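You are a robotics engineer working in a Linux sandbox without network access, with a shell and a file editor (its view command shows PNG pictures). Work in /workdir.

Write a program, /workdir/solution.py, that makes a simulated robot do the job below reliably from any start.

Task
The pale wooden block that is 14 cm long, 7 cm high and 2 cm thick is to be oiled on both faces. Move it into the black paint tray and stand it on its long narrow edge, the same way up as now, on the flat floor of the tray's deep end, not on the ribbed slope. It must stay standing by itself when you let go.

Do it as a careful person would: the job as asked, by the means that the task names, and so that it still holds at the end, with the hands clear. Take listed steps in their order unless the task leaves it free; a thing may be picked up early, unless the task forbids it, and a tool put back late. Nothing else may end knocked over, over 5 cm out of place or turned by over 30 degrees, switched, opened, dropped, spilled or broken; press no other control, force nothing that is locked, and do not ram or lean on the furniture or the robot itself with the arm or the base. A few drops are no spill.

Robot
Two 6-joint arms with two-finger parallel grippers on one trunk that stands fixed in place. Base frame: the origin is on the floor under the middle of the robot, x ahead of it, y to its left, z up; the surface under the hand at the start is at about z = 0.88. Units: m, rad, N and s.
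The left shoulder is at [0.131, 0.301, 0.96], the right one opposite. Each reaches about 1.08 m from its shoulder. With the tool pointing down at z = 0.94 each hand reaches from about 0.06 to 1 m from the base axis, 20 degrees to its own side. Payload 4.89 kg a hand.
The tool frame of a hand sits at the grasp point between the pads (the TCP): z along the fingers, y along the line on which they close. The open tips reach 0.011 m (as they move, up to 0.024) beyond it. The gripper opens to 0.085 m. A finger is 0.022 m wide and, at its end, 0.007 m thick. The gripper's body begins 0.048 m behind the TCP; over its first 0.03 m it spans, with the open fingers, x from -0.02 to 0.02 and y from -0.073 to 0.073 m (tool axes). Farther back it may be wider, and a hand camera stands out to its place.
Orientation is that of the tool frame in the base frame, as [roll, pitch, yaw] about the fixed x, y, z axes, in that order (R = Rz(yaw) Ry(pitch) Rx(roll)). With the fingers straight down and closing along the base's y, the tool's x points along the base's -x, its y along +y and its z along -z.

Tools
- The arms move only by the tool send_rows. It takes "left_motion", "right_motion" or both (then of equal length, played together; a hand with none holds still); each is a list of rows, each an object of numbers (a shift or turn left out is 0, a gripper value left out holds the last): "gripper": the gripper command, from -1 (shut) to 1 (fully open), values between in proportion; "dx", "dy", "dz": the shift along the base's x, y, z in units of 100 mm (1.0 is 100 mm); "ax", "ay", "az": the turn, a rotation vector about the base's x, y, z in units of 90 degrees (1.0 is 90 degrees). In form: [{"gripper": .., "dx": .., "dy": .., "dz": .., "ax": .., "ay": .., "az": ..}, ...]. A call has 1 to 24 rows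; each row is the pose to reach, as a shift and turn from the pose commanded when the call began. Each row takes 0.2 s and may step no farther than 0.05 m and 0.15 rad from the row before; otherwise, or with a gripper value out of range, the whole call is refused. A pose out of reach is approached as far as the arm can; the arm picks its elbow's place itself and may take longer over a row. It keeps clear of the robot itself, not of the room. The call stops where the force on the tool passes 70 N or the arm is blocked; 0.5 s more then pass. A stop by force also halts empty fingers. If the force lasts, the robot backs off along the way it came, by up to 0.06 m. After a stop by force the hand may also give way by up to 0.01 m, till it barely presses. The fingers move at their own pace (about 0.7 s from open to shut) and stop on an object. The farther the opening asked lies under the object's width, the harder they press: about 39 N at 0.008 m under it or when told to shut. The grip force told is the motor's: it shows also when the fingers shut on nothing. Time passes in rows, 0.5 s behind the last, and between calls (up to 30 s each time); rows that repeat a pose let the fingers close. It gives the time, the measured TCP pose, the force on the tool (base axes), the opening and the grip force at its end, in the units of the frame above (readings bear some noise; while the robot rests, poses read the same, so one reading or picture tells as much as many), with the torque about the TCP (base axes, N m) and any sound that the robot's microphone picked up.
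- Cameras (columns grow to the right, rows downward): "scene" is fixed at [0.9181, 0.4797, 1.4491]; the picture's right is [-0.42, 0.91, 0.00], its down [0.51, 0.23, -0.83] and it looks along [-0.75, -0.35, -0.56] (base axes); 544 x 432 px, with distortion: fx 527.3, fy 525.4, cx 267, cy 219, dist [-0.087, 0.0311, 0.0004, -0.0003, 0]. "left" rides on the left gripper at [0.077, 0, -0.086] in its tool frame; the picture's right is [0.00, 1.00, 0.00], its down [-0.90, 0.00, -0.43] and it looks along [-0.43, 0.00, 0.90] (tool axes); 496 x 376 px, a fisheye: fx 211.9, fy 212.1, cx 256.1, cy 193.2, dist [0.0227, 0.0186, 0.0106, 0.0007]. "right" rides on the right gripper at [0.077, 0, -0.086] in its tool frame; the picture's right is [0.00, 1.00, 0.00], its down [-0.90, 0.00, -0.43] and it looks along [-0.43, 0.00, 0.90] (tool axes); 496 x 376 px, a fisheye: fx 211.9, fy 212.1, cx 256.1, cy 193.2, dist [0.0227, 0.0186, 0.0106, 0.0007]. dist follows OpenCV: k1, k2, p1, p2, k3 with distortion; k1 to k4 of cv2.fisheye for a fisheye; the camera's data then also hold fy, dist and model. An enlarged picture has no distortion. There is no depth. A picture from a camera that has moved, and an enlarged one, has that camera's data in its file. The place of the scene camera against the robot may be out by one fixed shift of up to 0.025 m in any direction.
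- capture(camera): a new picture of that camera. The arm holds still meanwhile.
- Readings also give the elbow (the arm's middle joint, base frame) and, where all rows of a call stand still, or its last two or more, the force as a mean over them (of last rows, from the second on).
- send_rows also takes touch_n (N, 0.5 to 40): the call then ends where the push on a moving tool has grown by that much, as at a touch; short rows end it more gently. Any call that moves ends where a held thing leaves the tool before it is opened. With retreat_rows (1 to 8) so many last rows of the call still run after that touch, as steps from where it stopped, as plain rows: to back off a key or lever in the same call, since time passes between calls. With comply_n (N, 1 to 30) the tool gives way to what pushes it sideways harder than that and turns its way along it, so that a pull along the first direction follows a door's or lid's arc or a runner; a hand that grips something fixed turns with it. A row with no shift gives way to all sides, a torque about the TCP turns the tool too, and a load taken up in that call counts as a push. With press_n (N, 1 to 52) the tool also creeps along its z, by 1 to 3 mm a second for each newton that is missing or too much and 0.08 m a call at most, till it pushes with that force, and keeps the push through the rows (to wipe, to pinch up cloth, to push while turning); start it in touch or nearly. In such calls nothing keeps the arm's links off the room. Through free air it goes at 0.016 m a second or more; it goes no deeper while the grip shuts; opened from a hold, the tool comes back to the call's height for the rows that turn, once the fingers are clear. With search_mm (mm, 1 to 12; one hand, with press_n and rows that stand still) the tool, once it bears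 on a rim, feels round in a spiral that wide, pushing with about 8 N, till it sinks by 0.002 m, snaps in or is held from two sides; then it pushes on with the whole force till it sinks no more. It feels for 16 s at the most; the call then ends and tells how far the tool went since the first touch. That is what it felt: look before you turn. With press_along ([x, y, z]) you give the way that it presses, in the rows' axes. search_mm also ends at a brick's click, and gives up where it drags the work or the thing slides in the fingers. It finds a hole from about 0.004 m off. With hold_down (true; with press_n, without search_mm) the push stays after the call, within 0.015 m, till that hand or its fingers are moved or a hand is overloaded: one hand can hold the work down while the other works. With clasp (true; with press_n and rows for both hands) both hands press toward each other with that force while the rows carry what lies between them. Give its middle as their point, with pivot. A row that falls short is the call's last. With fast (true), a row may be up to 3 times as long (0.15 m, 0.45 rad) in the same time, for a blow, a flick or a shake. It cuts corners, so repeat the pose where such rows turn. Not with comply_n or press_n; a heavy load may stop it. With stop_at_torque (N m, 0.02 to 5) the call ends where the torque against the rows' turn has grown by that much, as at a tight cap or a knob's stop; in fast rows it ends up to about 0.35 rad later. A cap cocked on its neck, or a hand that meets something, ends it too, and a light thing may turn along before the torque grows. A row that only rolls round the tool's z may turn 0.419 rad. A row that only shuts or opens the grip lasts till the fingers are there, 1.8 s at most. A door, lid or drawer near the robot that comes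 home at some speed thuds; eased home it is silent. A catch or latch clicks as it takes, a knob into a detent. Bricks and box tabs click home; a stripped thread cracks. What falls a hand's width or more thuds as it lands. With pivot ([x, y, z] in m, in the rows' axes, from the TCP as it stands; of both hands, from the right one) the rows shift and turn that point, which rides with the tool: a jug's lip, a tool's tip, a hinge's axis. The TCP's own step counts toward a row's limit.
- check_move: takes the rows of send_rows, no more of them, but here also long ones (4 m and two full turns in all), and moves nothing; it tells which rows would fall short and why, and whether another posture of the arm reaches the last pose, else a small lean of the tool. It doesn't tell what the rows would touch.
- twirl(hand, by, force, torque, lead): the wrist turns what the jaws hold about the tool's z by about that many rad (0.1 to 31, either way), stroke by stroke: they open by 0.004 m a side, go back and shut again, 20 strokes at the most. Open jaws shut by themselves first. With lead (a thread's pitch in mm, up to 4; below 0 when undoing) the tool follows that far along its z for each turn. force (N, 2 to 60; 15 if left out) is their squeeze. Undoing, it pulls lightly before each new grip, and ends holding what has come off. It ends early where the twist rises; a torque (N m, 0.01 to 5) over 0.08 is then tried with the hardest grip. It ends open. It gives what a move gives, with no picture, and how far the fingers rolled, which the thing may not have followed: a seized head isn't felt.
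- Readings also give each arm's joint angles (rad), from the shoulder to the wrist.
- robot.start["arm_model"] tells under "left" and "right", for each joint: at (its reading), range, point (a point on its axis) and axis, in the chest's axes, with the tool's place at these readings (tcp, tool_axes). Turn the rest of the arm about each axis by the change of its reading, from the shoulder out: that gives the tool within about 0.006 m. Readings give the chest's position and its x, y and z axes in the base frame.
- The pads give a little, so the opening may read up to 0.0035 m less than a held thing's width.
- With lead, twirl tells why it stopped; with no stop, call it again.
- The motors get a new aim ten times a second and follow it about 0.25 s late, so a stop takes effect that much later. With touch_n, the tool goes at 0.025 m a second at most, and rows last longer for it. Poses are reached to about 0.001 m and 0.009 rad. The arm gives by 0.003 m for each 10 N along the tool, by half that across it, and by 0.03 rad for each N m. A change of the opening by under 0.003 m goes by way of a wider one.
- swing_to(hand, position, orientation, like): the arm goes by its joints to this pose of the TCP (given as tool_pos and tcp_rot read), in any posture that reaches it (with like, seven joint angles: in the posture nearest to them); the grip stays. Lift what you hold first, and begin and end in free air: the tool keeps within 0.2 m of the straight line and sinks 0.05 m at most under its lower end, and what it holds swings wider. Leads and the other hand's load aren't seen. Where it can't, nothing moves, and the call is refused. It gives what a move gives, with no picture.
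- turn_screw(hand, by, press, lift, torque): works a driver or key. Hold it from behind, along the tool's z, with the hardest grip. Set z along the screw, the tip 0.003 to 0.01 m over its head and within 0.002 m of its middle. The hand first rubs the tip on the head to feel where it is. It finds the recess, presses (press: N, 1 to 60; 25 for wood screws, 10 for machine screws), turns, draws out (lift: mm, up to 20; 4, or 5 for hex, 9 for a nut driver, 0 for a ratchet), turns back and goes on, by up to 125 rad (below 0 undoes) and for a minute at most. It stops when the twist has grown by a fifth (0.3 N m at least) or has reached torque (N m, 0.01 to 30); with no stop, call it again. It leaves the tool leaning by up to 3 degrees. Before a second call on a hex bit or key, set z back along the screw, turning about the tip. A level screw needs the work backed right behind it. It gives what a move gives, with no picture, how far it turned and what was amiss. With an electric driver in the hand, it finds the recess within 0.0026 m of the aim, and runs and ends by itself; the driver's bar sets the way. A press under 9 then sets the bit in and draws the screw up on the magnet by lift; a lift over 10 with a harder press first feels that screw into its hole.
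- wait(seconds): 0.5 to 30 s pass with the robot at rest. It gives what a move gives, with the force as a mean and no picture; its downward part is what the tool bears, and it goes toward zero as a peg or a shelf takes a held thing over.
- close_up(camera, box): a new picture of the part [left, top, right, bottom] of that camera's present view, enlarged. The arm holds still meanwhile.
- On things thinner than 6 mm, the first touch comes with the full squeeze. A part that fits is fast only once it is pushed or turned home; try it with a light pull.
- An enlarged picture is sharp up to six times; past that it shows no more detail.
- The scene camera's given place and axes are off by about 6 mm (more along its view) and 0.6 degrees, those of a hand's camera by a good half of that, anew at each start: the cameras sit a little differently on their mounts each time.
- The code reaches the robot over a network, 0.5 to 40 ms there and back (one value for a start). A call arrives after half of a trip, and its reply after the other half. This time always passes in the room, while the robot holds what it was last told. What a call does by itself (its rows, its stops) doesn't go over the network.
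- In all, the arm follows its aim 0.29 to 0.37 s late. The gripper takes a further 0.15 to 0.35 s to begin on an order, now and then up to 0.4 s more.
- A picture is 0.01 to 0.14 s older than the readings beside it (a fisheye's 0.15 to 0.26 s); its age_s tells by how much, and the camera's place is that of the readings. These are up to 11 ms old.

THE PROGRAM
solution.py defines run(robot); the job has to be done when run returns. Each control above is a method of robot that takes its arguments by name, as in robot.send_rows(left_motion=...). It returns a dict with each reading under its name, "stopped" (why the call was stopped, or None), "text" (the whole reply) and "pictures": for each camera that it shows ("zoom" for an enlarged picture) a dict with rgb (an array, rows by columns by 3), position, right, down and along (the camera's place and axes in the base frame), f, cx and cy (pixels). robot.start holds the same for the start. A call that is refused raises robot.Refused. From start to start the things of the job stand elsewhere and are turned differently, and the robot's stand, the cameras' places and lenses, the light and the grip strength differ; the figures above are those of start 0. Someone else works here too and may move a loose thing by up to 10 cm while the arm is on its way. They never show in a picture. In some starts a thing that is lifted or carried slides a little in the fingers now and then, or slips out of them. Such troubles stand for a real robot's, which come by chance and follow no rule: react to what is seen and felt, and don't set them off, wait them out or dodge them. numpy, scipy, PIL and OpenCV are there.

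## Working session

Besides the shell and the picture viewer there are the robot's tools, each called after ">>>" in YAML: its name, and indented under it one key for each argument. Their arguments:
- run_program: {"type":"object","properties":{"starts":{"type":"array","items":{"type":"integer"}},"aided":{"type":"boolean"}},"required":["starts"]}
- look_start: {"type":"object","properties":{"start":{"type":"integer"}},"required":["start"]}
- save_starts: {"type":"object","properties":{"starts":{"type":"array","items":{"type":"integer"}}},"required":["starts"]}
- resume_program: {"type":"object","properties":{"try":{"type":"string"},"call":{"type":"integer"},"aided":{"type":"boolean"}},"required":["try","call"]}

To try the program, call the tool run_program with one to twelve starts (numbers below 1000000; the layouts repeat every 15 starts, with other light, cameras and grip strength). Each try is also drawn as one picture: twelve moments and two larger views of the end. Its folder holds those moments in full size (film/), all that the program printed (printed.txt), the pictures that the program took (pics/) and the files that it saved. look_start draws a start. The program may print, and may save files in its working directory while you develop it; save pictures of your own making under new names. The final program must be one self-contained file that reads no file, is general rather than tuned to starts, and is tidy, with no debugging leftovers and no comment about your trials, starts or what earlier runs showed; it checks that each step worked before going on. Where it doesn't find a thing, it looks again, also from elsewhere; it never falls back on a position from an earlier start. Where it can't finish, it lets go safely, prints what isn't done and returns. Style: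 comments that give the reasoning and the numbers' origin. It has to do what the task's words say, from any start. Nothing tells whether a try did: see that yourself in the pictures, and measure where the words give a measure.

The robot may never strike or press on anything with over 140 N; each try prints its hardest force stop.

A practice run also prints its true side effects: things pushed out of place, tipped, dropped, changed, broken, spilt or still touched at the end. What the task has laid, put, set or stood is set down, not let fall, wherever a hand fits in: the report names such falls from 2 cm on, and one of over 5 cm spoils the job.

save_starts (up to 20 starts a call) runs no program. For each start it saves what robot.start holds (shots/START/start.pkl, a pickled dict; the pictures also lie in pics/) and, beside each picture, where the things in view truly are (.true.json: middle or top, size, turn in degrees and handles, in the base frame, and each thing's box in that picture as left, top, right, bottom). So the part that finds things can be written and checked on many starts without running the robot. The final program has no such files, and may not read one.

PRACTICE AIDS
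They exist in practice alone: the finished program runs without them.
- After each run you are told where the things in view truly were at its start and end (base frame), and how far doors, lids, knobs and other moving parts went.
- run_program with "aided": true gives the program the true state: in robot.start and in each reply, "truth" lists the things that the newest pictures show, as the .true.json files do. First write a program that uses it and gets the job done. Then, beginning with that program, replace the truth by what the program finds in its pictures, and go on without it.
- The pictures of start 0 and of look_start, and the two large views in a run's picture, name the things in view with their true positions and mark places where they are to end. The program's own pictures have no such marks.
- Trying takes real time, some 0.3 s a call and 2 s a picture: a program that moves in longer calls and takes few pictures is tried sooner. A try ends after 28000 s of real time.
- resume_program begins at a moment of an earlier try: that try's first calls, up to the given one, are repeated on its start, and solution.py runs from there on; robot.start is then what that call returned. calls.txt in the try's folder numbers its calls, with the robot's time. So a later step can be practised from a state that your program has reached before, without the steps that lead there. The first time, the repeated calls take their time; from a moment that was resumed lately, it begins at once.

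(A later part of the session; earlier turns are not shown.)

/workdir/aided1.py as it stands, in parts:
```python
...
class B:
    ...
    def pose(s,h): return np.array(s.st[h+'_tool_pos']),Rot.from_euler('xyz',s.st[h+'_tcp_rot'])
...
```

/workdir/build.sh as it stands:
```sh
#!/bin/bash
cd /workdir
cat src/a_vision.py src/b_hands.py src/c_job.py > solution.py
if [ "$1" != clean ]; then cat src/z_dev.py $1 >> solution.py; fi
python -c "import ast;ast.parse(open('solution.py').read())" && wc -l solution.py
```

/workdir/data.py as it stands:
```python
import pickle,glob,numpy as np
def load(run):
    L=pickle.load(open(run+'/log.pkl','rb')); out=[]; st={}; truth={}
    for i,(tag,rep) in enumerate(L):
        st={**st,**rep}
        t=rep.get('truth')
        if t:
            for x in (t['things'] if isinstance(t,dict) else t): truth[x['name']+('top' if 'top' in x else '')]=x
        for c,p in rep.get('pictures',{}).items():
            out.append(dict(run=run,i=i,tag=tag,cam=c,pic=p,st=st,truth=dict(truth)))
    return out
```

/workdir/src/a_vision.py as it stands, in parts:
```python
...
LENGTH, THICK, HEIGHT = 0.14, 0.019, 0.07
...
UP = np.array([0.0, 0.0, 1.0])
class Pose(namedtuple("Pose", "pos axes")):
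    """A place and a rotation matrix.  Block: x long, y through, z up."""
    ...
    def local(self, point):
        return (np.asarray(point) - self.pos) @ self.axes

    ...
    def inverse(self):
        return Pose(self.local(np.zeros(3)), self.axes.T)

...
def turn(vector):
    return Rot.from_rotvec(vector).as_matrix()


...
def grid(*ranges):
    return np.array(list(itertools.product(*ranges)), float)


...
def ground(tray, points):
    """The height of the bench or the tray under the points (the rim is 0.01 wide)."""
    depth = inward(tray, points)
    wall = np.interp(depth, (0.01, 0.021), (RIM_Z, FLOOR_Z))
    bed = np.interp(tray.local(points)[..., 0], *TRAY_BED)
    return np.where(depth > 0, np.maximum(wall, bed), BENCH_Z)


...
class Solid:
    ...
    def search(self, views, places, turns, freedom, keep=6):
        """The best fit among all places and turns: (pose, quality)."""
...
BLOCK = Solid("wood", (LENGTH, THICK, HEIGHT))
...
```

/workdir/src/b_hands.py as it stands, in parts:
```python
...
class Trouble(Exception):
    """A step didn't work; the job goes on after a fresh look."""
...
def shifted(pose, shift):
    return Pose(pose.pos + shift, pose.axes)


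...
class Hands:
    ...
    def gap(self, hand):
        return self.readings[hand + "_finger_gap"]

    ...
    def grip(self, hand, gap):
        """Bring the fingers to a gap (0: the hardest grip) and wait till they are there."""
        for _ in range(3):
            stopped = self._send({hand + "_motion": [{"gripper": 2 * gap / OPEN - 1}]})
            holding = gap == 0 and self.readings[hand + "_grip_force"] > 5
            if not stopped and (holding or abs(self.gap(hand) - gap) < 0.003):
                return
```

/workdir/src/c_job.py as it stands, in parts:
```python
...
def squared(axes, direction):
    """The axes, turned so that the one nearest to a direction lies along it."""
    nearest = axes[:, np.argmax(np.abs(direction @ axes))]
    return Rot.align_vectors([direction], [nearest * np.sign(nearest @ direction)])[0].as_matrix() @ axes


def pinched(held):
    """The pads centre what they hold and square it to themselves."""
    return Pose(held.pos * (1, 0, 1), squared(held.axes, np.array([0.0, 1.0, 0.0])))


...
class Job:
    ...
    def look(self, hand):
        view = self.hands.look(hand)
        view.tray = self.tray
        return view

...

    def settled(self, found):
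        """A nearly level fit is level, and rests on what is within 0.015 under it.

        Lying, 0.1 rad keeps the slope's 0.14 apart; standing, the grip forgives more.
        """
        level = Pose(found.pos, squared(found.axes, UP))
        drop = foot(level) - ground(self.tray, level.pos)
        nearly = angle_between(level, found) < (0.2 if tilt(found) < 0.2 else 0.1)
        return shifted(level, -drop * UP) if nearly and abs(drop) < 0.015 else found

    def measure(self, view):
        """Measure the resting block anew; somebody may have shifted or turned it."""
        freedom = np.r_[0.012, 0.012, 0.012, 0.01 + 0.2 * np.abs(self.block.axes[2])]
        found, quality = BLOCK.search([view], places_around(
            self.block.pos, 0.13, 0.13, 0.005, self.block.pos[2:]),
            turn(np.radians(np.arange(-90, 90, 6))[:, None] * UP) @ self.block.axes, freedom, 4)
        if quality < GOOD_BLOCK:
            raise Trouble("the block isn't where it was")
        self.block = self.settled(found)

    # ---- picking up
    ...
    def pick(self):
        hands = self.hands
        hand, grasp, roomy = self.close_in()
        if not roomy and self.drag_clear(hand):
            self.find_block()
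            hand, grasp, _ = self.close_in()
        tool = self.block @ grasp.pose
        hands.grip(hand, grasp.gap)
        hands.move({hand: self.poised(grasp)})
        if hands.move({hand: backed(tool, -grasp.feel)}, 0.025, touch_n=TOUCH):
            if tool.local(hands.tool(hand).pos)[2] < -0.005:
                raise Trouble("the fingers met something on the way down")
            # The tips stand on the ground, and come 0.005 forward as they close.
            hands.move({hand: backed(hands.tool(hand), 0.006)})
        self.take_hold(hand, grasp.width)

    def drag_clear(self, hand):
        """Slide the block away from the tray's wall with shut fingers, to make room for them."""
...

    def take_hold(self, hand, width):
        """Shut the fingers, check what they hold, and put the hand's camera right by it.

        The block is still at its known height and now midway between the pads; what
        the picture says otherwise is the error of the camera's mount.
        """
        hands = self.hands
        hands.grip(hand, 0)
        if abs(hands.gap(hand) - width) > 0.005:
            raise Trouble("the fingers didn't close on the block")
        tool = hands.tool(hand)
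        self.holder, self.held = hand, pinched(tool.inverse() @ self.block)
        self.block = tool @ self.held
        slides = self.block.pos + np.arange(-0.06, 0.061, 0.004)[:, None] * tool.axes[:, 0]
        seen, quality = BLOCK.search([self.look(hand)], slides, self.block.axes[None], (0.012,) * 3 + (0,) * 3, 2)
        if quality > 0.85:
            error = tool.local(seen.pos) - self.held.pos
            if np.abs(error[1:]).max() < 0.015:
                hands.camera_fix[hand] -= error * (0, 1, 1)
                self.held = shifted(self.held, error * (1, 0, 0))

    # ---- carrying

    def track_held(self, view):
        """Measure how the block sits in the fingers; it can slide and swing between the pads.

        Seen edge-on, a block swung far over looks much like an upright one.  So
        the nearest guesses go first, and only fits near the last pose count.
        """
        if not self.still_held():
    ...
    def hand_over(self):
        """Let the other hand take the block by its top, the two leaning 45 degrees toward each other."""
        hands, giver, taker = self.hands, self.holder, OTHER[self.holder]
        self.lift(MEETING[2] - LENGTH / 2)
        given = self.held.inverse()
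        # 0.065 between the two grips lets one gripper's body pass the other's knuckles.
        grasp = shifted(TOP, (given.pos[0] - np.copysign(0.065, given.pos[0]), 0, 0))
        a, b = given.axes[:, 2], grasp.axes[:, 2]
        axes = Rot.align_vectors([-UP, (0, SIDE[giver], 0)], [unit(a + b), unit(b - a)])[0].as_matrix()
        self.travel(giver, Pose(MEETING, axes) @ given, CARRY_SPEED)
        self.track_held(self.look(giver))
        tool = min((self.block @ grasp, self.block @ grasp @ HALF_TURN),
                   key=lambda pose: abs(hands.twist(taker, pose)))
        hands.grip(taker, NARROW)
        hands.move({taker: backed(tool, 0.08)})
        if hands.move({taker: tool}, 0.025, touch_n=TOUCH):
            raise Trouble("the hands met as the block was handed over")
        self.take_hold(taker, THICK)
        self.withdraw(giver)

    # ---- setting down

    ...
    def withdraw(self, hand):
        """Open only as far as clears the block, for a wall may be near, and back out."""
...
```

>>> run_program:
  starts: [135,137,141,146]
  aided: true

```text
start 135: the program ran to its end; ended at 152 s after 88 calls; force stops 0; side effects: none; picture: runs/012_start135/film.png
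truly, at the start (base frame, m): maple offcut middle [0.385, 0.424, 0.915], turned 165.0 degrees; paint tray top [0.439, 0.042, 0.884], turned -94.0 degrees; paint tray middle [0.432, -0.063, 0.912], turned -94.0 degrees; ear defenders middle [0.42, 0.65, 0.921], turned 90.0 degrees; panel with scribe moulding middle [0.72, 0.62, 0.893], turned -179.0 degrees; maple end panel middle [0.72, 0.32, 0.889], turned 88.0 degrees
truly, at the end (base frame, m): maple offcut middle [0.45, 0.045, 0.919], turned 176.0 degrees; paint tray top [0.439, 0.041, 0.884], turned -94.0 degrees; paint tray middle [0.432, -0.064, 0.912], turned -94.0 degrees; ear defenders middle [0.42, 0.65, 0.921], turned 90.0 degrees; maple end panel middle [0.72, 0.32, 0.889], turned 88.0 degrees; panel with scribe moulding middle [0.72, 0.62, 0.893], turned -179.0 degrees
truly, parts that move: drawer bottom screw 4 slides from -1 (shut) to 19 (open) mm: 0 at the start, 0 to 0 on the way, 0 at the end; brad nailer safety tip slides from 0 (shut) to 6 (open) mm: -0 at the start, -0 to -0 on the way, -0 at the end
Setback: the block slipped out of the fingers.
Setback: the fingers met something on the way down.
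Done: the block stands on the floor of the tray's deep end.
TRUTH maple:[0.45, 0.045, 0.919],176.0,t0 paint:[0.432, -0.064, 0.912],-94.0,t0

start 137: the program ran to its end; ended at 95 s after 57 calls; force stops 0; side effects: none; picture: runs/012_start137/film.png
truly, at the start (base frame, m): maple offcut middle [0.404, 0.524, 0.915], turned -168.0 degrees; paint tray top [0.66, 0.022, 0.884], turned -101.0 degrees; ear defenders middle [0.42, 0.7, 0.921], turned 90.0 degrees; paint tray middle [0.64, -0.082, 0.912], turned -101.0 degrees
truly, at the end (base frame, m): maple offcut middle [0.658, 0.019, 0.919], turned 169.0 degrees; paint tray top [0.66, 0.022, 0.884], turned -101.0 degrees; paint tray middle [0.64, -0.081, 0.912], turned -101.0 degrees; hanging cleat middle [0.66, -0.45, 0.889], turned 87.0 degrees; drawer bottom screw 4 middle [0.61, -0.747, 0.975], slid to 0.0 (shut -0.001, open 0.019); corner glue block middle [0.947, -0.07, 0.895], turned 95.0 degrees; brad nailer safety tip middle [0.968, 0.152, 1.084], slid to -0.0 (shut 0.0, open 0.006); dowel 1 middle [0.833, -0.51, 0.93], slid to 0.0 (shut -0.001, open 0.015); cedar shim middle [0.9, 0.25, 0.884], turned 94.0 degrees; dowel 2 middle [0.83, -0.43, 0.93], slid to 0.0 (shut -0.001, open 0.015); dowel 3 middle [0.827, -0.35, 0.93], slid to 0.0 (shut -0.001, open 0.015); dowelled rail middle [0.83, -0.43, 0.899], turned 92.0 degrees; maple end panel middle [0.72, 0.37, 0.889], turned 88.0 degrees; brad nailer trigger middle [1.035, 0.164, 1.034], slid to -0.0 (shut 0.0, open 0.008); battery charger cord middle [1.053, -0.122, 0.931]; spring clamp middle [0.431, -0.77, 0.892], turned 160.0 degrees
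truly, parts that move: brad nailer safety tip slides from 0 (shut) to 6 (open) mm: -0 at the start, -0 to -0 on the way, -0 at the end; dowel 3 slides from -1 (shut) to 15 (open) mm: 0 at the start, 0 to 0 on the way, 0 at the end; drawer bottom screw 4 slides from -1 (shut) to 19 (open) mm: 0 at the start, 0 to 0 on the way, 0 at the end; dowel 1 slides from -1 (shut) to 15 (open) mm: 0 at the start, 0 to 0 on the way, 0 at the end; dowel 2 slides from -1 (shut) to 15 (open) mm: 0 at the start, 0 to 0 on the way, 0 at the end; brad nailer trigger slides from 0 (shut) to 8 (open) mm: -0 at the start, -0 to -0 on the way, -0 at the end
Setback: the block slipped out of the fingers.
Done: the block stands on the floor of the tray's deep end.
TRUTH maple:[0.658, 0.019, 0.919],169.0,t0 paint:[0.64, -0.081, 0.912],-101.0,t0

start 141: the program ran to its end; ended at 100 s after 76 calls; force stops 0; side effects: none; picture: runs/012_start141/film.png
truly, at the start (base frame, m): maple offcut middle [0.414, 0.326, 0.915], turned -163.0 degrees; paint tray top [0.433, -0.013, 0.884], turned -65.0 degrees; dowel 3 middle [0.827, -0.4, 0.93], slid to 0.0 (shut -0.001, open 0.015); hanging cleat middle [0.66, -0.5, 0.889], turned 87.0 degrees; ear defenders middle [0.42, 0.65, 0.921], turned 90.0 degrees; paint tray middle [0.477, -0.109, 0.912], turned -65.0 degrees; dowelled rail middle [0.83, -0.48, 0.899], turned 92.0 degrees; corner glue block middle [0.9, -0.177, 0.895], turned 95.0 degrees; maple end panel middle [0.72, 0.32, 0.889], turned 88.0 degrees; dowel 1 middle [0.833, -0.56, 0.93], slid to 0.0 (shut -0.001, open 0.015); panel with scribe moulding middle [0.72, 0.62, 0.893], turned -179.0 degrees; battery charger cord middle [1.053, -0.172, 0.931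]
truly, at the end (base frame, m): maple offcut middle [0.433, -0.017, 0.919], turned -155.0 degrees; paint tray top [0.433, -0.013, 0.884], turned -65.0 degrees; paint tray middle [0.477, -0.109, 0.912], turned -65.0 degrees; hanging cleat middle [0.66, -0.5, 0.889], turned 87.0 degrees; drawer bottom screw 4 middle [0.61, -0.797, 0.975], slid to 0.0 (shut -0.001, open 0.019); spring clamp middle [0.431, -0.82, 0.892], turned 160.0 degrees; dowel 2 middle [0.83, -0.48, 0.93], slid to 0.0 (shut -0.001, open 0.015); dowel 1 middle [0.833, -0.56, 0.93], slid to 0.0 (shut -0.001, open 0.015)
truly, parts that move: dowel 3 slides from -1 (shut) to 15 (open) mm: 0 at the start, 0 to 0 on the way, 0 at the end; dowel 1 slides from -1 (shut) to 15 (open) mm: 0 at the start, 0 to 0 on the way, 0 at the end; drawer bottom screw 4 slides from -1 (shut) to 19 (open) mm: 0 at the start, 0 to 0 on the way, 0 at the end; dowel 2 slides from -1 (shut) to 15 (open) mm: 0 at the start, 0 to 0 on the way, 0 at the end
Setback: the block slipped out of the fingers.
Setback: the block slipped out of the fingers.
Done: the block stands on the floor of the tray's deep end.
TRUTH maple:[0.433, -0.017, 0.919],-155.0,t0 paint:[0.477, -0.109, 0.912],-65.0,t0

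start 146: the program ran to its end; ended at 75 s after 57 calls; force stops 0; side effects: none; picture: runs/012_start146/film.png
truly, at the start (base frame, m): maple offcut middle [0.51, 0.221, 0.915], turned 148.0 degrees; paint tray top [0.53, 0.055, 0.884], turned -93.0 degrees; paint tray middle [0.525, -0.05, 0.912], turned -93.0 degrees; ear defenders middle [0.42, 0.65, 0.921], turned 90.0 degrees; panel with scribe moulding middle [0.72, 0.62, 0.893], turned -179.0 degrees; maple end panel middle [0.72, 0.32, 0.889], turned 88.0 degrees; corner glue block middle [0.843, -0.12, 0.895], turned 95.0 degrees
truly, at the end (base frame, m): maple offcut middle [0.529, 0.051, 0.919], turned 176.0 degrees; paint tray top [0.53, 0.055, 0.884], turned -93.0 degrees; paint tray middle [0.525, -0.05, 0.912], turned -93.0 degrees; hanging cleat middle [0.66, -0.5, 0.889], turned 87.0 degrees; maple end panel middle [0.72, 0.32, 0.889], turned 88.0 degrees; corner glue block middle [0.843, -0.12, 0.895], turned 95.0 degrees; drawer bottom screw 4 middle [0.61, -0.797, 0.975], slid to 0.0 (shut -0.001, open 0.019); dowel 2 middle [0.83, -0.48, 0.93], slid to 0.0 (shut -0.001, open 0.015); dowel 3 middle [0.827, -0.4, 0.93], slid to 0.0 (shut -0.001, open 0.015); dowel 1 middle [0.833, -0.56, 0.93], slid to 0.0 (shut -0.001, open 0.015); dowelled rail middle [0.83, -0.48, 0.899], turned 92.0 degrees; cedar shim middle [0.9, 0.2, 0.884], turned 94.0 degrees
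truly, parts that move: brad nailer safety tip slides from 0 (shut) to 6 (open) mm: -0 at the start, -0 to -0 on the way, -0 at the end; drawer bottom screw 4 slides from -1 (shut) to 19 (open) mm: 0 at the start, 0 to 0 on the way, 0 at the end; dowel 2 slides from -1 (shut) to 15 (open) mm: 0 at the start, 0 to 0 on the way, 0 at the end; dowel 3 slides from -1 (shut) to 15 (open) mm: 0 at the start, 0 to 0 on the way, 0 at the end; dowel 1 slides from -1 (shut) to 15 (open) mm: 0 at the start, 0 to 0 on the way, 0 at the end
Setback: the block slipped out of the fingers.
Done: the block stands on the floor of the tray's deep end.
TRUTH maple:[0.529, 0.051, 0.919],176.0,t0 paint:[0.525, -0.05, 0.912],-93.0,t0
```

```bash
cd /workdir && cat > show.sh <<'EOF'
#!/bin/bash
# compact call log from the first setback on
sed -n "/${2:-INJECT}/,\$p" $1/out.txt | grep -v "cap right\|search black\|/grip " | sed -E 's/ paint:.*//; s/; the commanded pose.*//; s/stopped in row/STOP/; s/the force on the tool changed by as much as was asked/touch/; s/ r\[.*g0.08[0-9]*( |$)/ /; s/([0-9]\.[0-9]{3})[0-9]/\1/g; s/find_block\///; s/\/move//' | cut -c1-190
EOF
chmod +x show.sh; ./show.sh runs/012_start135; for s in 137 141 146; do grep -h "INJECT\|grasp" runs/012_start$s/out.txt | cut -c1-200; done
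```

```text
INJECT at [0.434 0.06  1.015] tray-local [-0.124 -0.004  0.102]
26 36.3 place/travel l[0.437, 0.037, 1.014] F[-0.2, 0.0, 0.0] g0.027 heard: thud
27 37.5 place/travel l[0.437, 0.037, 1.014] F[0.0, 0.4, 0.2] g0.0
PRINT Setback: the block slipped out of the fingers.
29 41.5 clear_hands/withdraw l[0.438, 0.038, 1.134] F[0.3, -0.7, -0.9] g0.019
31 45.3 inspect/travel l[0.489, 0.161, 1.161] F[-0.7, 0.1, 0.0] g0.085 
32   cap left maple:[0.425, 0.022, 0.893],176.0,t90
33 47.4 inspect/travel l[0.489, 0.021, 1.158] F[-0.3, -0.7, -0.5] g0.085 
34   cap left maple:[0.425, 0.022, 0.893],176.0,t90
      search wood [0.427, -0.005, 0.865] yaw 176.2 up [0.0, 0.0, 1.0] q 0.57 0.2s
35 50.0 inspect/travel l[0.580, 0.091, 1.121] F[-0.4, 0.0, -0.4] g0.085 
36   cap left maple:[0.425, 0.022, 0.893],176.0,t90
      search wood [0.428, 0.021, 0.894] yaw -3.1 up [-0.06, -0.97, 0.25] q 1.0 11.8s
      grasp left [0.04, 0.01, 0.0] gap 0.085 w 0.07 room -0.020 block [0.428, 0.021, 0.894] yaw -3.1 up [-0.06, -0.97, 0.25] local [-0.084, -0.011, -0.018]
37 64.3 pick/close_in/travel l[0.465, 0.058, 1.049] F[0.1, 0.9, 0.2] g0.085 
38   cap left maple:[0.425, 0.022, 0.893],176.0,t90
      search wood [0.428, 0.021, 0.892] yaw -3.0 up [-0.06, -0.97, 0.23] q 1.0 0.1s
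39 66.1 pick/close_in/travel l[0.466, 0.040, 0.982] F[0.4, -0.3, 0.2] g0.085 
40   cap left maple:[0.425, 0.022, 0.893],176.0,t90
      search wood [0.428, 0.021, 0.891] yaw -3.0 up [-0.06, -0.98, 0.2] q 0.99 0.1s
42 68.7 pick l[0.465, 0.037, 0.982] F[-0.1, -0.5, 1.0] g0.085
43 72.3 pick l[0.467, 0.026, 0.926] F[-0.4, -0.6, 1.3] g0.085 STOP 16 (left hand): touch
PRINT Setback: the fingers met something on the way down.
45 75.7 clear_hands/withdraw l[0.464, 0.05, 1.045] F[-0.7, 0.5, 0.3] g0.085
47 78.7 inspect/travel l[0.487, 0.091, 1.160] F[0.1, 0.7, -1.2] g0.085 
48   cap left maple:[0.425, 0.022, 0.893],176.0,t90
49 80.8 inspect/travel l[0.488, -0.049, 1.159] F[0.1, -0.3, 0.1] g0.085 
50   cap left maple:[0.425, 0.022, 0.893],176.0,t90
      search wood [0.426, -0.000, 0.882] yaw 176.0 up [0.0, 0.0, 1.0] q 0.58 0.2s
51 83.4 inspect/travel l[0.578, 0.022, 1.121] F[0.3, 0.0, 0.4] g0.085 
52   cap left maple:[0.425, 0.022, 0.893],176.0,t90
      search wood [0.428, 0.022, 0.898] yaw -3.5 up [-0.06, -1.0, 0.03] q 1.0 12.2s
      grasp left [-0.04, 0.01, 0.0] gap 0.085 w 0.07 room 0.000 block [0.428, 0.022, 0.893] yaw -3.6 up [-0.06, -1.0, -0.0] local [-0.085, -0.01, -0.019]
53 98.5 pick/close_in/travel l[0.388, 0.024, 1.054] F[0.1, 0.2, 0.6] g0.085 
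54   cap left maple:[0.425, 0.022, 0.893],176.0,t90
      search wood [0.429, 0.022, 0.896] yaw -3.5 up [-0.06, -1.0, -0.0] q 1.0 0.1s
55 100.4 pick/close_in/travel l[0.389, 0.025, 0.985] F[1.2, 0.1, 0.2] g0.085 
56   cap left maple:[0.425, 0.022, 0.893],176.0,t90
      search wood [0.432, 0.022, 0.894] yaw -3.4 up [-0.06, -1.0, 0.0] q 1.0 0.2s
58 103.0 pick l[0.392, 0.025, 0.984] F[0.3, 0.5, -0.7] g0.085
59 107.8 pick l[0.392, 0.025, 0.898] F[-0.1, 0.6, 0.4] g0.085 STOP 21 (left hand): touch
60 109.2 pick l[0.392, 0.025, 0.905] F[-0.8, -0.2, -0.3] g0.085
62   cap left maple:[0.426, 0.023, 0.893],176.0,t90
      search wood [0.433, 0.024, 0.902] yaw -3.3 up [-0.06, -1.0, -0.0] q 0.78 0.0s
63 114.3 hand_over/lift l[0.391, 0.025, 1.031] F[-0.1, -0.1, -2.2] g0.07
64   cap left maple:[0.425, 0.023, 1.019],176.0,t90
      held [-0.037, 0.0, 0.012] up [0.0, -1.0, -0.0] block [0.429, 0.023, 1.019] yaw -3.3 up [-0.06, -1.0, -0.0]
65 117.3 hand_over/travel l[0.483, 0.008, 1.087] F[-1.1, -0.5, -1.6] g0.07 
66   cap left maple:[0.517, -0.001, 1.079],179.0,t44
      held [-0.038, -0.0, 0.014] up [0.0, -1.0, 0.0] block [0.521, -0.001, 1.077] yaw -1.1 up [-0.0, -0.7, 0.71]
68 122.3 hand_over r[0.548, -0.062, 1.138] F[0.6, 0.2, 0.2] g0.045
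69 126.8 hand_over r[0.548, -0.007, 1.082] F[1.3, -1.0, -0.2] g0.045
      search wood None q 0.0 0.0s
73 132.0 hand_over/withdraw l[0.482, 0.093, 1.172] F[-0.6, -1.0, -1.0] g0.085
75 138.4 place/travel l[0.450, 0.445, 1.198] F[-0.9, -0.9, 0.1] g0.085 r[0.470, 0.035, 1.015] F[0.8, 0.4, 0.4] g0.019
76 139.5 place/travel l[0.449, 0.457, 1.199] F[0.6, 0.2, -1.3] g0.085 r[0.468, 0.037, 1.012] F[-0.7, -0.5, -0.4] g0.019
78   cap left maple:[0.436, 0.039, 1.006],177.0,t1
      held [0.039, -0.0, 0.009] up [0.005, -0.0, -1.0] block [0.428, 0.039, 1.002] yaw -3.1 up [-0.0, -0.0, 1.0]
79 143.8 place r[0.481, 0.042, 0.946] F[-0.8, 0.1, 0.0] g0.019
81   cap left maple:[0.45, 0.045, 0.939],176.0,t1
      held [0.039, -0.0, 0.010] up [-0.002, -0.0, -1.0] block [0.442, 0.045, 0.936] yaw -4.1 up [0.0, -0.0, 1.0]
82 146.9 place/set_down r[0.482, 0.042, 0.925] F[0.3, 0.0, -0.1] g0.019 STOP 11 (right hand): touch
      held [0.039, -0.0, 0.010] up [-0.011, -0.0, -1.0] block [0.442, 0.045, 0.915] yaw -4.4 up [0.02, 0.0, 1.0]
85 150.7 place/set_down/withdraw r[0.482, 0.042, 1.045] F[0.2, -0.3, 0.0] g0.039
88   cap left maple:[0.45, 0.045, 0.919],176.0,t0
PRINT Done: the block stands on the floor of the tray's deep end.
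      grasp left [0.0, 0.0, 0.007] gap 0.085 w 0.019 room 0.031 block [0.403, 0.5196, 0.915] yaw 11.8 up [0.0, 0.0, 1.0] local [-0.55, -0.345, 0.002]
INJECT at [0.619 0.09  1.013] tray-local [-0.17 -0.05  0.1 ]
      grasp left [0.0, 0.0, 0.007] gap 0.045 w 0.019 room 0.0046 block [0.6272, 0.0402, 0.919] yaw 173.2 up [-0.0, -0.0, 1.0] local [-0.117, -0.033, 0.006]
      grasp left [0.0, 0.0, 0.007] gap 0.085 w 0.019 room 0.031 block [0.4102, 0.3272, 0.915] yaw 16.9 up [0.0, 0.0, 1.0] local [-0.424, 0.132, 0.002]
INJECT at [0.427 0.083 1.037] tray-local [-0.197  0.041  0.125]
      grasp left [0.0, 0.0, 0.007] gap 0.085 w 0.019 room 0.031 block [0.4145, 0.2553, 0.915] yaw 19.0 up [0.0, 0.0, 1.0] local [-0.358, 0.105, 0.002]
      grasp left [0.0, 0.0, 0.007] gap 0.085 w 0.019 room 0.031 block [0.413, 0.2569, 0.915] yaw 19.9 up [0.0, 0.0, 1.0] local [-0.36, 0.104, 0.002]
      grasp left [0.0, 0.0, 0.007] gap 0.085 w 0.019 room 0.031 block [0.5144, 0.2147, 0.915] yaw 146.8 up [0.0, 0.0, 1.0] local [-0.267, -0.029, 0.002]
INJECT at [0.529 0.086 1.013] tray-local [-0.14  -0.006  0.1  ]
      grasp left [0.0, 0.0, 0.025] gap 0.045 w 0.019 room 0.0186 block [0.5182, 0.1656, 0.915] yaw 156.6 up [0.0, 0.0, 1.0] local [-0.216, -0.021, 0.002]
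```

```bash
cd /workdir && python - <<'EOF'
s=open('src/c_job.py').read()
old=s[s.index("    def settled(self"):s.index("    def measure(self")]
new='''    def settled(self, found):
        """Let a fit come to rest on the bench or tray, as pictures tell height and tilt poorly.

        Of the tilts within 0.3 rad, the one with the lowest middle is the resting one.
        A fit over 0.015 from that height rests on something else, and is kept.
        """
        level = squared(found.axes, UP)
        tilts = np.arange(-20, 21) * 0.04
        axes = turn(grid(tilts, tilts, (0,))) @ level
        axes = axes[Rot.from_matrix(axes @ found.axes.T).magnitude() < 0.3]
        if len(axes) == 0:
            return found
        # Its sides are drawn in by 0.004, lest that much error hang it on a wall.
        half = np.array([LENGTH, THICK, HEIGHT]) / 2 - 0.004 * (1 - np.abs(level[2]))
        points = grid(np.linspace(-1, 1, 21), (-1, 1), np.linspace(-1, 1, 9)) * half @ axes.transpose(0, 2, 1)
        heights = np.max(ground(self.tray, found.pos + points) - points[..., 2], axis=1)
        rest = Pose(np.r_[found.pos[:2], heights.min()], axes[heights.argmin()])
        return rest if abs(rest.pos[2] - found.pos[2]) < 0.015 else found

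'''
s=s.replace(old,new)
old=s[s.index("    def take_hold(self"):s.index("    # ---- carrying")]
new='''    def take_hold(self, hand, width):
        self.hands.grip(hand, 0)
        if abs(self.hands.gap(hand) - width) > 0.005:
            raise Trouble("the fingers didn't close on the block")
        tool = self.hands.tool(hand)
        self.holder, self.held = hand, pinched(tool.inverse() @ self.block)
        self.block = tool @ self.held

    def calibrate_camera(self):
        """Newly gripped, the block is at a known depth and midway between the pads.

        What the picture says otherwise is the error of the camera's mount; only
        the place along the block is taken from the picture.
        """
        hand, tool = self.holder, self.hands.tool(self.holder)
        slides = self.block.pos + np.arange(-0.06, 0.061, 0.004)[:, None] * tool.axes[:, 0]
        seen, quality = BLOCK.search([self.look(hand)], slides, self.block.axes[None], (0.012,) * 3 + (0,) * 3, 2)
        if quality > 0.85:
            error = tool.local(seen.pos) - self.held.pos
            if np.abs(error[1:]).max() < 0.015:
                self.hands.camera_fix[hand] -= error * (0, 1, 1)
                self.held = shifted(self.held, error * (1, 0, 0))

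'''
s=s.replace(old,new)
s=s.replace("        self.take_hold(hand, grasp.width)\n","        self.take_hold(hand, grasp.width)\n        self.calibrate_camera()\n")
s=s.replace("        self.withdraw(giver)\n","        self.withdraw(giver)\n        self.calibrate_camera()\n")
open('src/c_job.py','w').write(s)
EOF
./build.sh dev_inject.py; python t10.py
```

```text
1123 solution.py
120 tray [-10.  -1.   0.] blk [-4. -1.  0.] 95 90 90 1.0 right [-0.04 -0.01  0.  ] 0.085 0.07 -0.008
121 tray [-1.  0.  0.] blk [ 2. -0. -2.] 152 33 28 1.0 right [0.    0.    0.007] 0.085 0.019 0.0312
125 tray [-1.  4.  0.] blk [-1.  4. -2.] 104 74 110 1.0 right [-0.04 -0.01  0.  ] 0.085 0.07 0.0032
126 tray [-3.  1.  0.] blk [-0.  1.  0.] 89 90 90 1.0 left [-0.04  0.01  0.  ] 0.085 0.07 -0.052
127 tray [-5.  2.  0.] blk [-3.  2. -0.] 80 85 86 1.0 right [0.04 0.01 0.  ] 0.085 0.07 0.0096
128 tray [-1. -1.  0.] blk [ 1. -2.  0.] 0 0 0 1.0 left [0.    0.    0.007] 0.045 0.019 0.0046
129 tray [-1.  1.  0.] blk [1. 2. 0.] 174 0 0 0.99 right [0.    0.    0.007] 0.085 0.019 0.0125
130 tray [-3. 15.  0.] blk [ 0. -2.  0.] 0 0 0 1.0 left [0.    0.    0.007] 0.085 0.019 0.031
131 tray [-3. -3.  0.] blk [-1. -3.  0.] 84 90 90 0.97 left [-0.04  0.01  0.  ] 0.085 0.07 -0.008
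```

>>> run_program:
  starts: [150,155,156,157,160,161,163,164]
  aided: true

```text
start 150: the program ran to its end; ended at 357 s after 199 calls; force stops 0; side effects: none; picture: runs/013_start150/film.png
truly, at the start (base frame, m): maple offcut middle [0.385, 0.424, 0.915], turned 165.0 degrees; paint tray top [0.439, 0.042, 0.884], turned -94.0 degrees; ear defenders middle [0.42, 0.65, 0.921], turned 90.0 degrees; paint tray middle [0.432, -0.063, 0.912], turned -94.0 degrees; panel with scribe moulding middle [0.72, 0.62, 0.893], turned -179.0 degrees; maple end panel middle [0.72, 0.32, 0.889], turned 88.0 degrees; cedar shim middle [0.9, 0.2, 0.884], turned 94.0 degrees; bench vise jaw middle [0.72, 0.907, 0.963], slid to 0.0 (shut 0.0, open 0.032)
truly, at the end (base frame, m): maple offcut middle [0.432, 0.038, 0.919], turned 176.0 degrees; paint tray top [0.439, 0.042, 0.884], turned -94.0 degrees; paint tray middle [0.432, -0.063, 0.912], turned -94.0 degrees; hanging cleat middle [0.66, -0.5, 0.889], turned 87.0 degrees; drawer bottom screw 4 middle [0.61, -0.797, 0.975], slid to 0.0 (shut -0.001, open 0.019); maple end panel middle [0.72, 0.32, 0.889], turned 88.0 degrees
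truly, parts that move: bench vise jaw slides from 0 (shut) to 32 (open) mm: 0 at the start, 0 to 0 on the way, 0 at the end; drawer bottom screw 4 slides from -1 (shut) to 19 (open) mm: 0 at the start, 0 to 0 on the way, 0 at the end
Setback: the block slipped out of the fingers.
Setback: the block slipped out of the fingers.
Setback: the block slipped out of the fingers.
Setback: the block slipped out of the fingers.
Setback: the tray isn't where it was.
Setback: the block slipped out of the fingers.
Setback: the block slipped out of the fingers.
Done: the block stands on the floor of the tray's deep end.
TRUTH maple:[0.432, 0.038, 0.919],176.0,t0 paint:[0.432, -0.063, 0.912],-94.0,t0

start 155: the program ran to its end; ended at 171 s after 88 calls; force stops 0; side effects: none; picture: runs/013_start155/film.png
truly, at the start (base frame, m): maple offcut middle [0.374, 0.241, 0.915], turned -9.0 degrees; paint tray top [0.619, -0.21, 0.884], turned 92.0 degrees; maple end panel middle [0.67, 0.27, 0.889], turned 88.0 degrees; dowel 3 middle [0.777, -0.45, 0.93], slid to 0.0 (shut -0.001, open 0.015); paint tray middle [0.616, -0.105, 0.912], turned 92.0 degrees; corner glue block middle [0.85, -0.225, 0.895], turned 95.0 degrees; dowel 2 middle [0.78, -0.53, 0.93], slid to 0.0 (shut -0.001, open 0.015); hanging cleat middle [0.61, -0.55, 0.889], turned 87.0 degrees; dowelled rail middle [0.78, -0.53, 0.899], turned 92.0 degrees; panel with scribe moulding middle [0.67, 0.57, 0.893], turned -179.0 degrees; cedar shim middle [0.85, 0.15, 0.884], turned 94.0 degrees; dowel 1 middle [0.783, -0.61, 0.93], slid to 0.0 (shut -0.001, open 0.015); battery charger cord middle [1.003, -0.222, 0.931]; brad nailer safety tip middle [0.918, 0.052, 1.084], slid to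 -0.0 (shut 0.0, open 0.006); orbital sander switch middle [0.984, 0.374, 0.974], turned to -0.0 degrees (shut 0.0, open 50.0); battery charger pack lock middle [1.04, -0.341, 0.956], turned to 90.0 degrees (shut 0.0, open 90.0)
truly, at the end (base frame, m): maple offcut middle [0.615, -0.204, 0.919], turned 2.0 degrees; paint tray top [0.618, -0.208, 0.884], turned 91.0 degrees; paint tray middle [0.615, -0.103, 0.912], turned 91.0 degrees; corner glue block middle [0.85, -0.225, 0.895], turned 95.0 degrees; dowel 3 middle [0.777, -0.45, 0.93], slid to 0.0 (shut -0.001, open 0.015); maple end panel middle [0.67, 0.27, 0.889], turned 88.0 degrees; dowel 2 middle [0.78, -0.53, 0.93], slid to 0.0 (shut -0.001, open 0.015); battery charger cord middle [1.003, -0.222, 0.931]; dowelled rail middle [0.78, -0.53, 0.899], turned 92.0 degrees; hanging cleat middle [0.61, -0.55, 0.889], turned 87.0 degrees; panel with scribe moulding middle [0.67, 0.57, 0.893], turned -179.0 degrees; cedar shim middle [0.85, 0.15, 0.884], turned 94.0 degrees; battery charger pack lock middle [1.04, -0.341, 0.956], turned to 90.0 degrees (shut 0.0, open 90.0); brad nailer trigger middle [0.985, 0.064, 1.034], slid to -0.0 (shut 0.0, open 0.008); ear defenders middle [0.37, 0.6, 0.921], turned 90.0 degrees; dowel 1 middle [0.783, -0.61, 0.93], slid to 0.0 (shut -0.001, open 0.015)
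truly, parts that move: dowel 3 slides from -1 (shut) to 15 (open) mm: 0 at the start, 0 to 0 on the way, 0 at the end; dowel 2 slides from -1 (shut) to 15 (open) mm: 0 at the start, 0 to 0 on the way, 0 at the end; dowel 1 slides from -1 (shut) to 15 (open) mm: 0 at the start, 0 to 0 on the way, 0 at the end; brad nailer safety tip slides from 0 (shut) to 6 (open) mm: -0 at the start, -0 to -0 on the way, -0 at the end; orbital sander switch turns from 0 (shut) to 50 (open) degrees: -0 at the start, -0 to -0 on the way, -0 at the end; battery charger pack lock turns from 0 (shut) to 90 (open) degrees: 90 at the start, 90 to 90 on the way, 90 at the end; brad nailer trigger slides from 0 (shut) to 8 (open) mm: -0 at the start, -0 to -0 on the way, -0 at the end; glue gun trigger slides from 0 (shut) to 8 (open) mm: -0 at the start, -0 to -0 on the way, -0 at the end
Setback: the block slipped out of the fingers.
Done: the block stands on the floor of the tray's deep end.
TRUTH maple:[0.615, -0.204, 0.919],2.0,t0 paint:[0.615, -0.103, 0.912],91.0,t0

start 156: the program ran to its end; ended at 127 s after 93 calls; force stops 0; side effects: none; picture: runs/013_start156/film.png
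truly, at the start (base frame, m): maple offcut middle [0.414, 0.326, 0.915], turned -163.0 degrees; paint tray top [0.433, -0.013, 0.884], turned -65.0 degrees; dowel 3 middle [0.827, -0.4, 0.93], slid to 0.0 (shut -0.001, open 0.015); hanging cleat middle [0.66, -0.5, 0.889], turned 87.0 degrees; paint tray middle [0.477, -0.109, 0.912], turned -65.0 degrees; ear defenders middle [0.42, 0.65, 0.921], turned 90.0 degrees; dowelled rail middle [0.83, -0.48, 0.899], turned 92.0 degrees; panel with scribe moulding middle [0.72, 0.62, 0.893], turned -179.0 degrees; corner glue block middle [0.9, -0.177, 0.895], turned 95.0 degrees; dowel 1 middle [0.833, -0.56, 0.93], slid to 0.0 (shut -0.001, open 0.015); maple end panel middle [0.72, 0.32, 0.889], turned 88.0 degrees; battery charger cord middle [1.053, -0.172, 0.931]
truly, at the end (base frame, m): maple offcut middle [0.433, -0.016, 0.919], turned -154.0 degrees; paint tray top [0.433, -0.013, 0.884], turned -65.0 degrees; paint tray middle [0.477, -0.109, 0.912], turned -65.0 degrees; hanging cleat middle [0.66, -0.5, 0.889], turned 87.0 degrees; drawer bottom screw 4 middle [0.61, -0.797, 0.975], slid to 0.0 (shut -0.001, open 0.019); spring clamp middle [0.431, -0.82, 0.892], turned 160.0 degrees; dowel 2 middle [0.83, -0.48, 0.93], slid to 0.0 (shut -0.001, open 0.015); dowel 1 middle [0.833, -0.56, 0.93], slid to 0.0 (shut -0.001, open 0.015)
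truly, parts that move: dowel 3 slides from -1 (shut) to 15 (open) mm: 0 at the start, 0 to 0 on the way, 0 at the end; dowel 1 slides from -1 (shut) to 15 (open) mm: 0 at the start, 0 to 0 on the way, 0 at the end; drawer bottom screw 4 slides from -1 (shut) to 19 (open) mm: 0 at the start, 0 to 0 on the way, 0 at the end; dowel 2 slides from -1 (shut) to 15 (open) mm: 0 at the start, 0 to 0 on the way, 0 at the end
Setback: the block slipped out of the fingers.
Setback: the block slipped out of the fingers.
Setback: the block slipped out of the fingers.
Done: the block stands on the floor of the tray's deep end.
TRUTH maple:[0.433, -0.016, 0.919],-154.0,t0 paint:[0.477, -0.109, 0.912],-65.0,t0

start 157: the program ran to its end; ended at 171 s after 105 calls; force stops 0; side effects: none; picture: runs/013_start157/film.png
truly, at the start (base frame, m): maple offcut middle [0.372, 0.252, 0.915], turned -29.0 degrees; paint tray top [0.49, -0.167, 0.884], turned 30.0 degrees; paint tray middle [0.582, -0.115, 0.912], turned 30.0 degrees; dowel 3 middle [0.827, -0.4, 0.93], slid to 0.0 (shut -0.001, open 0.015); hanging cleat middle [0.66, -0.5, 0.889], turned 87.0 degrees; dowel 2 middle [0.83, -0.48, 0.93], slid to 0.0 (shut -0.001, open 0.015); corner glue block middle [0.855, -0.12, 0.895], turned 95.0 degrees; dowelled rail middle [0.83, -0.48, 0.899], turned 92.0 degrees; maple end panel middle [0.72, 0.32, 0.889], turned 88.0 degrees; dowel 1 middle [0.833, -0.56, 0.93], slid to 0.0 (shut -0.001, open 0.015)
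truly, at the end (base frame, m): maple offcut middle [0.493, -0.168, 0.919], turned -61.0 degrees; paint tray top [0.492, -0.169, 0.884], turned 30.0 degrees; paint tray middle [0.583, -0.116, 0.912], turned 30.0 degrees; drawer bottom screw 4 middle [0.61, -0.797, 0.975], slid to 0.0 (shut -0.001, open 0.019); hanging cleat middle [0.66, -0.5, 0.889], turned 87.0 degrees; dowel 1 middle [0.833, -0.56, 0.93], slid to 0.0 (shut -0.001, open 0.015); dowel 2 middle [0.83, -0.48, 0.93], slid to 0.0 (shut -0.001, open 0.015); corner glue block middle [0.855, -0.12, 0.895], turned 95.0 degrees; dowelled rail middle [0.83, -0.48, 0.899], turned 92.0 degrees; dowel 3 middle [0.827, -0.4, 0.93], slid to 0.0 (shut -0.001, open 0.015); spring clamp middle [0.431, -0.82, 0.892], turned 160.0 degrees; upturned drawer box middle [0.72, -0.9, 0.924], turned 94.0 degrees
truly, parts that move: dowel 3 slides from -1 (shut) to 15 (open) mm: 0 at the start, 0 to 0 on the way, 0 at the end; dowel 2 slides from -1 (shut) to 15 (open) mm: 0 at the start, 0 to 0 on the way, 0 at the end; dowel 1 slides from -1 (shut) to 15 (open) mm: 0 at the start, 0 to 0 on the way, 0 at the end; brad nailer safety tip slides from 0 (shut) to 6 (open) mm: -0 at the start, -0 to -0 on the way, -0 at the end; drawer bottom screw 4 slides from -1 (shut) to 19 (open) mm: 0 at the start, 0 to 0 on the way, 0 at the end; drawer bottom screw 3 slides from -1 (shut) to 19 (open) mm: 0 at the start, 0 to 0 on the way, 0 at the end
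Setback: the block slipped out of the fingers.
Setback: the block doesn't stay put.
Setback: the block isn't where it was.
Done: the block stands on the floor of the tray's deep end.
TRUTH maple:[0.493, -0.168, 0.919],-61.0,t0 paint:[0.583, -0.116, 0.912],30.0,t0

start 160: the program ran to its end; ended at 169 s after 88 calls; force stops 0; side effects: none; picture: runs/013_start160/film.png
truly, at the start (base frame, m): maple offcut middle [0.547, 0.128, 0.915], turned 137.0 degrees; paint tray top [0.456, -0.253, 0.884], turned 89.0 degrees; paint tray middle [0.457, -0.148, 0.913], turned 89.0 degrees; maple end panel middle [0.77, 0.27, 0.889], turned 88.0 degrees; hanging cleat middle [0.71, -0.55, 0.889], turned 87.0 degrees; corner glue block middle [0.835, -0.17, 0.895], turned 95.0 degrees; dowel 3 middle [0.877, -0.45, 0.93], slid to 0.0 (shut -0.001, open 0.015)
truly, at the end (base frame, m): maple offcut middle [0.452, -0.243, 0.919], turned 179.0 degrees; paint tray top [0.456, -0.257, 0.884], turned 89.0 degrees; paint tray middle [0.457, -0.152, 0.912], turned 89.0 degrees; ear defenders middle [0.47, 0.6, 0.921], turned 90.0 degrees; corner glue block middle [0.835, -0.17, 0.895], turned 95.0 degrees; maple end panel middle [0.77, 0.27, 0.889], turned 88.0 degrees; hanging cleat middle [0.71, -0.55, 0.889], turned 87.0 degrees
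truly, parts that move: dowel 3 slides from -1 (shut) to 15 (open) mm: 0 at the start, 0 to 0 on the way, 0 at the end; drawer bottom screw 4 slides from -1 (shut) to 19 (open) mm: 0 at the start, 0 to 0 on the way, 0 at the end; dowel 2 slides from -1 (shut) to 15 (open) mm: 0 at the start, 0 to 0 on the way, 0 at the end
Setback: the block slipped out of the fingers.
Done: the block stands on the floor of the tray's deep end.
TRUTH maple:[0.452, -0.243, 0.919],179.0,t0 paint:[0.457, -0.152, 0.912],89.0,t0

start 161: the program ran to its end; ended at 108 s after 59 calls; force stops 0; side effects: none; picture: runs/013_start161/film.png
truly, at the start (base frame, m): maple offcut middle [0.51, 0.221, 0.915], turned 148.0 degrees; paint tray top [0.53, 0.055, 0.884], turned -93.0 degrees; paint tray middle [0.525, -0.05, 0.912], turned -93.0 degrees; maple end panel middle [0.72, 0.32, 0.889], turned 88.0 degrees; corner glue block middle [0.843, -0.12, 0.895], turned 95.0 degrees; ear defenders middle [0.42, 0.65, 0.921], turned 90.0 degrees; panel with scribe moulding middle [0.72, 0.62, 0.893], turned -179.0 degrees
truly, at the end (base frame, m): maple offcut middle [0.532, 0.048, 0.919], turned 176.0 degrees; paint tray top [0.532, 0.052, 0.884], turned -94.0 degrees; paint tray middle [0.526, -0.054, 0.912], turned -94.0 degrees; hanging cleat middle [0.66, -0.5, 0.889], turned 87.0 degrees; maple end panel middle [0.72, 0.32, 0.889], turned 88.0 degrees; corner glue block middle [0.843, -0.12, 0.895], turned 95.0 degrees; drawer bottom screw 4 middle [0.61, -0.797, 0.975], slid to 0.0 (shut -0.001, open 0.019); dowel 2 middle [0.83, -0.48, 0.93], slid to 0.0 (shut -0.001, open 0.015); dowel 3 middle [0.827, -0.4, 0.93], slid to 0.0 (shut -0.001,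 open 0.015); dowel 1 middle [0.833, -0.56, 0.93], slid to 0.0 (shut -0.001, open 0.015); dowelled rail middle [0.83, -0.48, 0.899], turned 92.0 degrees; cedar shim middle [0.9, 0.2, 0.884], turned 94.0 degrees
truly, parts that move: brad nailer safety tip slides from 0 (shut) to 6 (open) mm: -0 at the start, -0 to -0 on the way, -0 at the end; drawer bottom screw 4 slides from -1 (shut) to 19 (open) mm: 0 at the start, 0 to 0 on the way, 0 at the end; dowel 2 slides from -1 (shut) to 15 (open) mm: 0 at the start, 0 to 0 on the way, 0 at the end; dowel 3 slides from -1 (shut) to 15 (open) mm: 0 at the start, 0 to 0 on the way, 0 at the end; dowel 1 slides from -1 (shut) to 15 (open) mm: 0 at the start, 0 to 0 on the way, 0 at the end
Setback: the block slipped out of the fingers.
Done: the block stands on the floor of the tray's deep end.
TRUTH maple:[0.532, 0.048, 0.919],176.0,t0 paint:[0.526, -0.054, 0.912],-94.0,t0

start 163: the program ran to its end; ended at 120 s after 73 calls; force stops 0; side effects: none; picture: runs/013_start163/film.png
truly, at the start (base frame, m): maple offcut middle [0.476, 0.364, 0.915], turned -108.0 degrees; paint tray top [0.466, -0.162, 0.884], turned 21.0 degrees; paint tray middle [0.565, -0.125, 0.912], turned 21.0 degrees; ear defenders middle [0.47, 0.65, 0.921], turned 90.0 degrees; maple end panel middle [0.77, 0.32, 0.889], turned 88.0 degrees; panel with scribe moulding middle [0.77, 0.62, 0.893], turned -179.0 degrees
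truly, at the end (base frame, m): maple offcut middle [0.474, -0.172, 0.919], turned 110.0 degrees; paint tray top [0.469, -0.166, 0.884], turned 21.0 degrees; paint tray middle [0.567, -0.129, 0.912], turned 21.0 degrees; drawer bottom screw 4 middle [0.66, -0.797, 0.975], slid to 0.0 (shut -0.001, open 0.019); hanging cleat middle [0.71, -0.5, 0.889], turned 87.0 degrees; spring clamp middle [0.481, -0.82, 0.892], turned 160.0 degrees; corner glue block middle [0.865, -0.12, 0.895], turned 95.0 degrees; dowel 1 middle [0.883, -0.56, 0.93], slid to 0.0 (shut -0.001, open 0.015); dowel 2 middle [0.88, -0.48, 0.93], slid to 0.0 (shut -0.001, open 0.015); upturned drawer box middle [0.77, -0.9, 0.924], turned 94.0 degrees
truly, parts that move: drawer bottom screw 4 slides from -1 (shut) to 19 (open) mm: 0 at the start, 0 to 0 on the way, 0 at the end; dowel 1 slides from -1 (shut) to 15 (open) mm: 0 at the start, 0 to 0 on the way, 0 at the end; dowel 2 slides from -1 (shut) to 15 (open) mm: 0 at the start, 0 to 0 on the way, 0 at the end; dowel 3 slides from -1 (shut) to 15 (open) mm: 0 at the start, 0 to 0 on the way, 0 at the end; drawer bottom screw 3 slides from -1 (shut) to 19 (open) mm: 0 at the start, 0 to 0 on the way, 0 at the end
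Setback: the block slipped out of the fingers.
Done: the block stands on the floor of the tray's deep end.
TRUTH maple:[0.474, -0.172, 0.919],110.0,t0 paint:[0.567, -0.129, 0.912],21.0,t0

start 164: the program ran to its end; ended at 81 s after 55 calls; force stops 0; side effects: none; picture: runs/013_start164/film.png
truly, at the start (base frame, m): maple offcut middle [0.337, 0.386, 0.915], turned -34.0 degrees; paint tray top [0.565, -0.141, 0.884], turned 161.0 degrees; paint tray middle [0.465, -0.107, 0.912], turned 161.0 degrees; maple end panel middle [0.67, 0.32, 0.889], turned 88.0 degrees; ear defenders middle [0.37, 0.65, 0.921], turned 90.0 degrees; corner glue block middle [0.85, -0.062, 0.895], turned 95.0 degrees; panel with scribe moulding middle [0.67, 0.62, 0.893], turned -179.0 degrees; brad nailer safety tip middle [0.918, 0.102, 1.084], slid to -0.0 (shut 0.0, open 0.006); cedar shim middle [0.85, 0.2, 0.884], turned 94.0 degrees; dowel 3 middle [0.777, -0.4, 0.93], slid to 0.0 (shut -0.001, open 0.015)
truly, at the end (base frame, m): maple offcut middle [0.56, -0.142, 0.919], turned -108.0 degrees; paint tray top [0.565, -0.141, 0.884], turned 161.0 degrees; paint tray middle [0.465, -0.107, 0.912], turned 161.0 degrees; corner glue block middle [0.85, -0.062, 0.895], turned 95.0 degrees; dowel 3 middle [0.777, -0.4, 0.93], slid to 0.0 (shut -0.001, open 0.015); maple end panel middle [0.67, 0.32, 0.889], turned 88.0 degrees; hanging cleat middle [0.61, -0.5, 0.889], turned 87.0 degrees; dowelled rail middle [0.78, -0.48, 0.899], turned 92.0 degrees; ear defenders middle [0.37, 0.65, 0.921], turned 90.0 degrees; brad nailer safety tip middle [0.918, 0.102, 1.084], slid to -0.0 (shut 0.0, open 0.006)
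truly, parts that move: brad nailer safety tip slides from 0 (shut) to 6 (open) mm: -0 at the start, -0 to -0 on the way, -0 at the end; dowel 3 slides from -1 (shut) to 15 (open) mm: 0 at the start, 0 to 0 on the way, 0 at the end; drawer bottom screw 4 slides from -1 (shut) to 19 (open) mm: 0 at the start, 0 to 0 on the way, 0 at the end; dowel 1 slides from -1 (shut) to 15 (open) mm: 0 at the start, 0 to 0 on the way, 0 at the end; dowel 2 slides from -1 (shut) to 15 (open) mm: 0 at the start, 0 to 0 on the way, 0 at the end; brad nailer trigger slides from 0 (shut) to 8 (open) mm: -0 at the start, -0 to -0 on the way, -0 at the end
Setback: the block slipped out of the fingers.
Done: the block stands on the floor of the tray's deep end.
TRUTH maple:[0.56, -0.142, 0.919],-108.0,t0 paint:[0.465, -0.107, 0.912],161.0,t0
```

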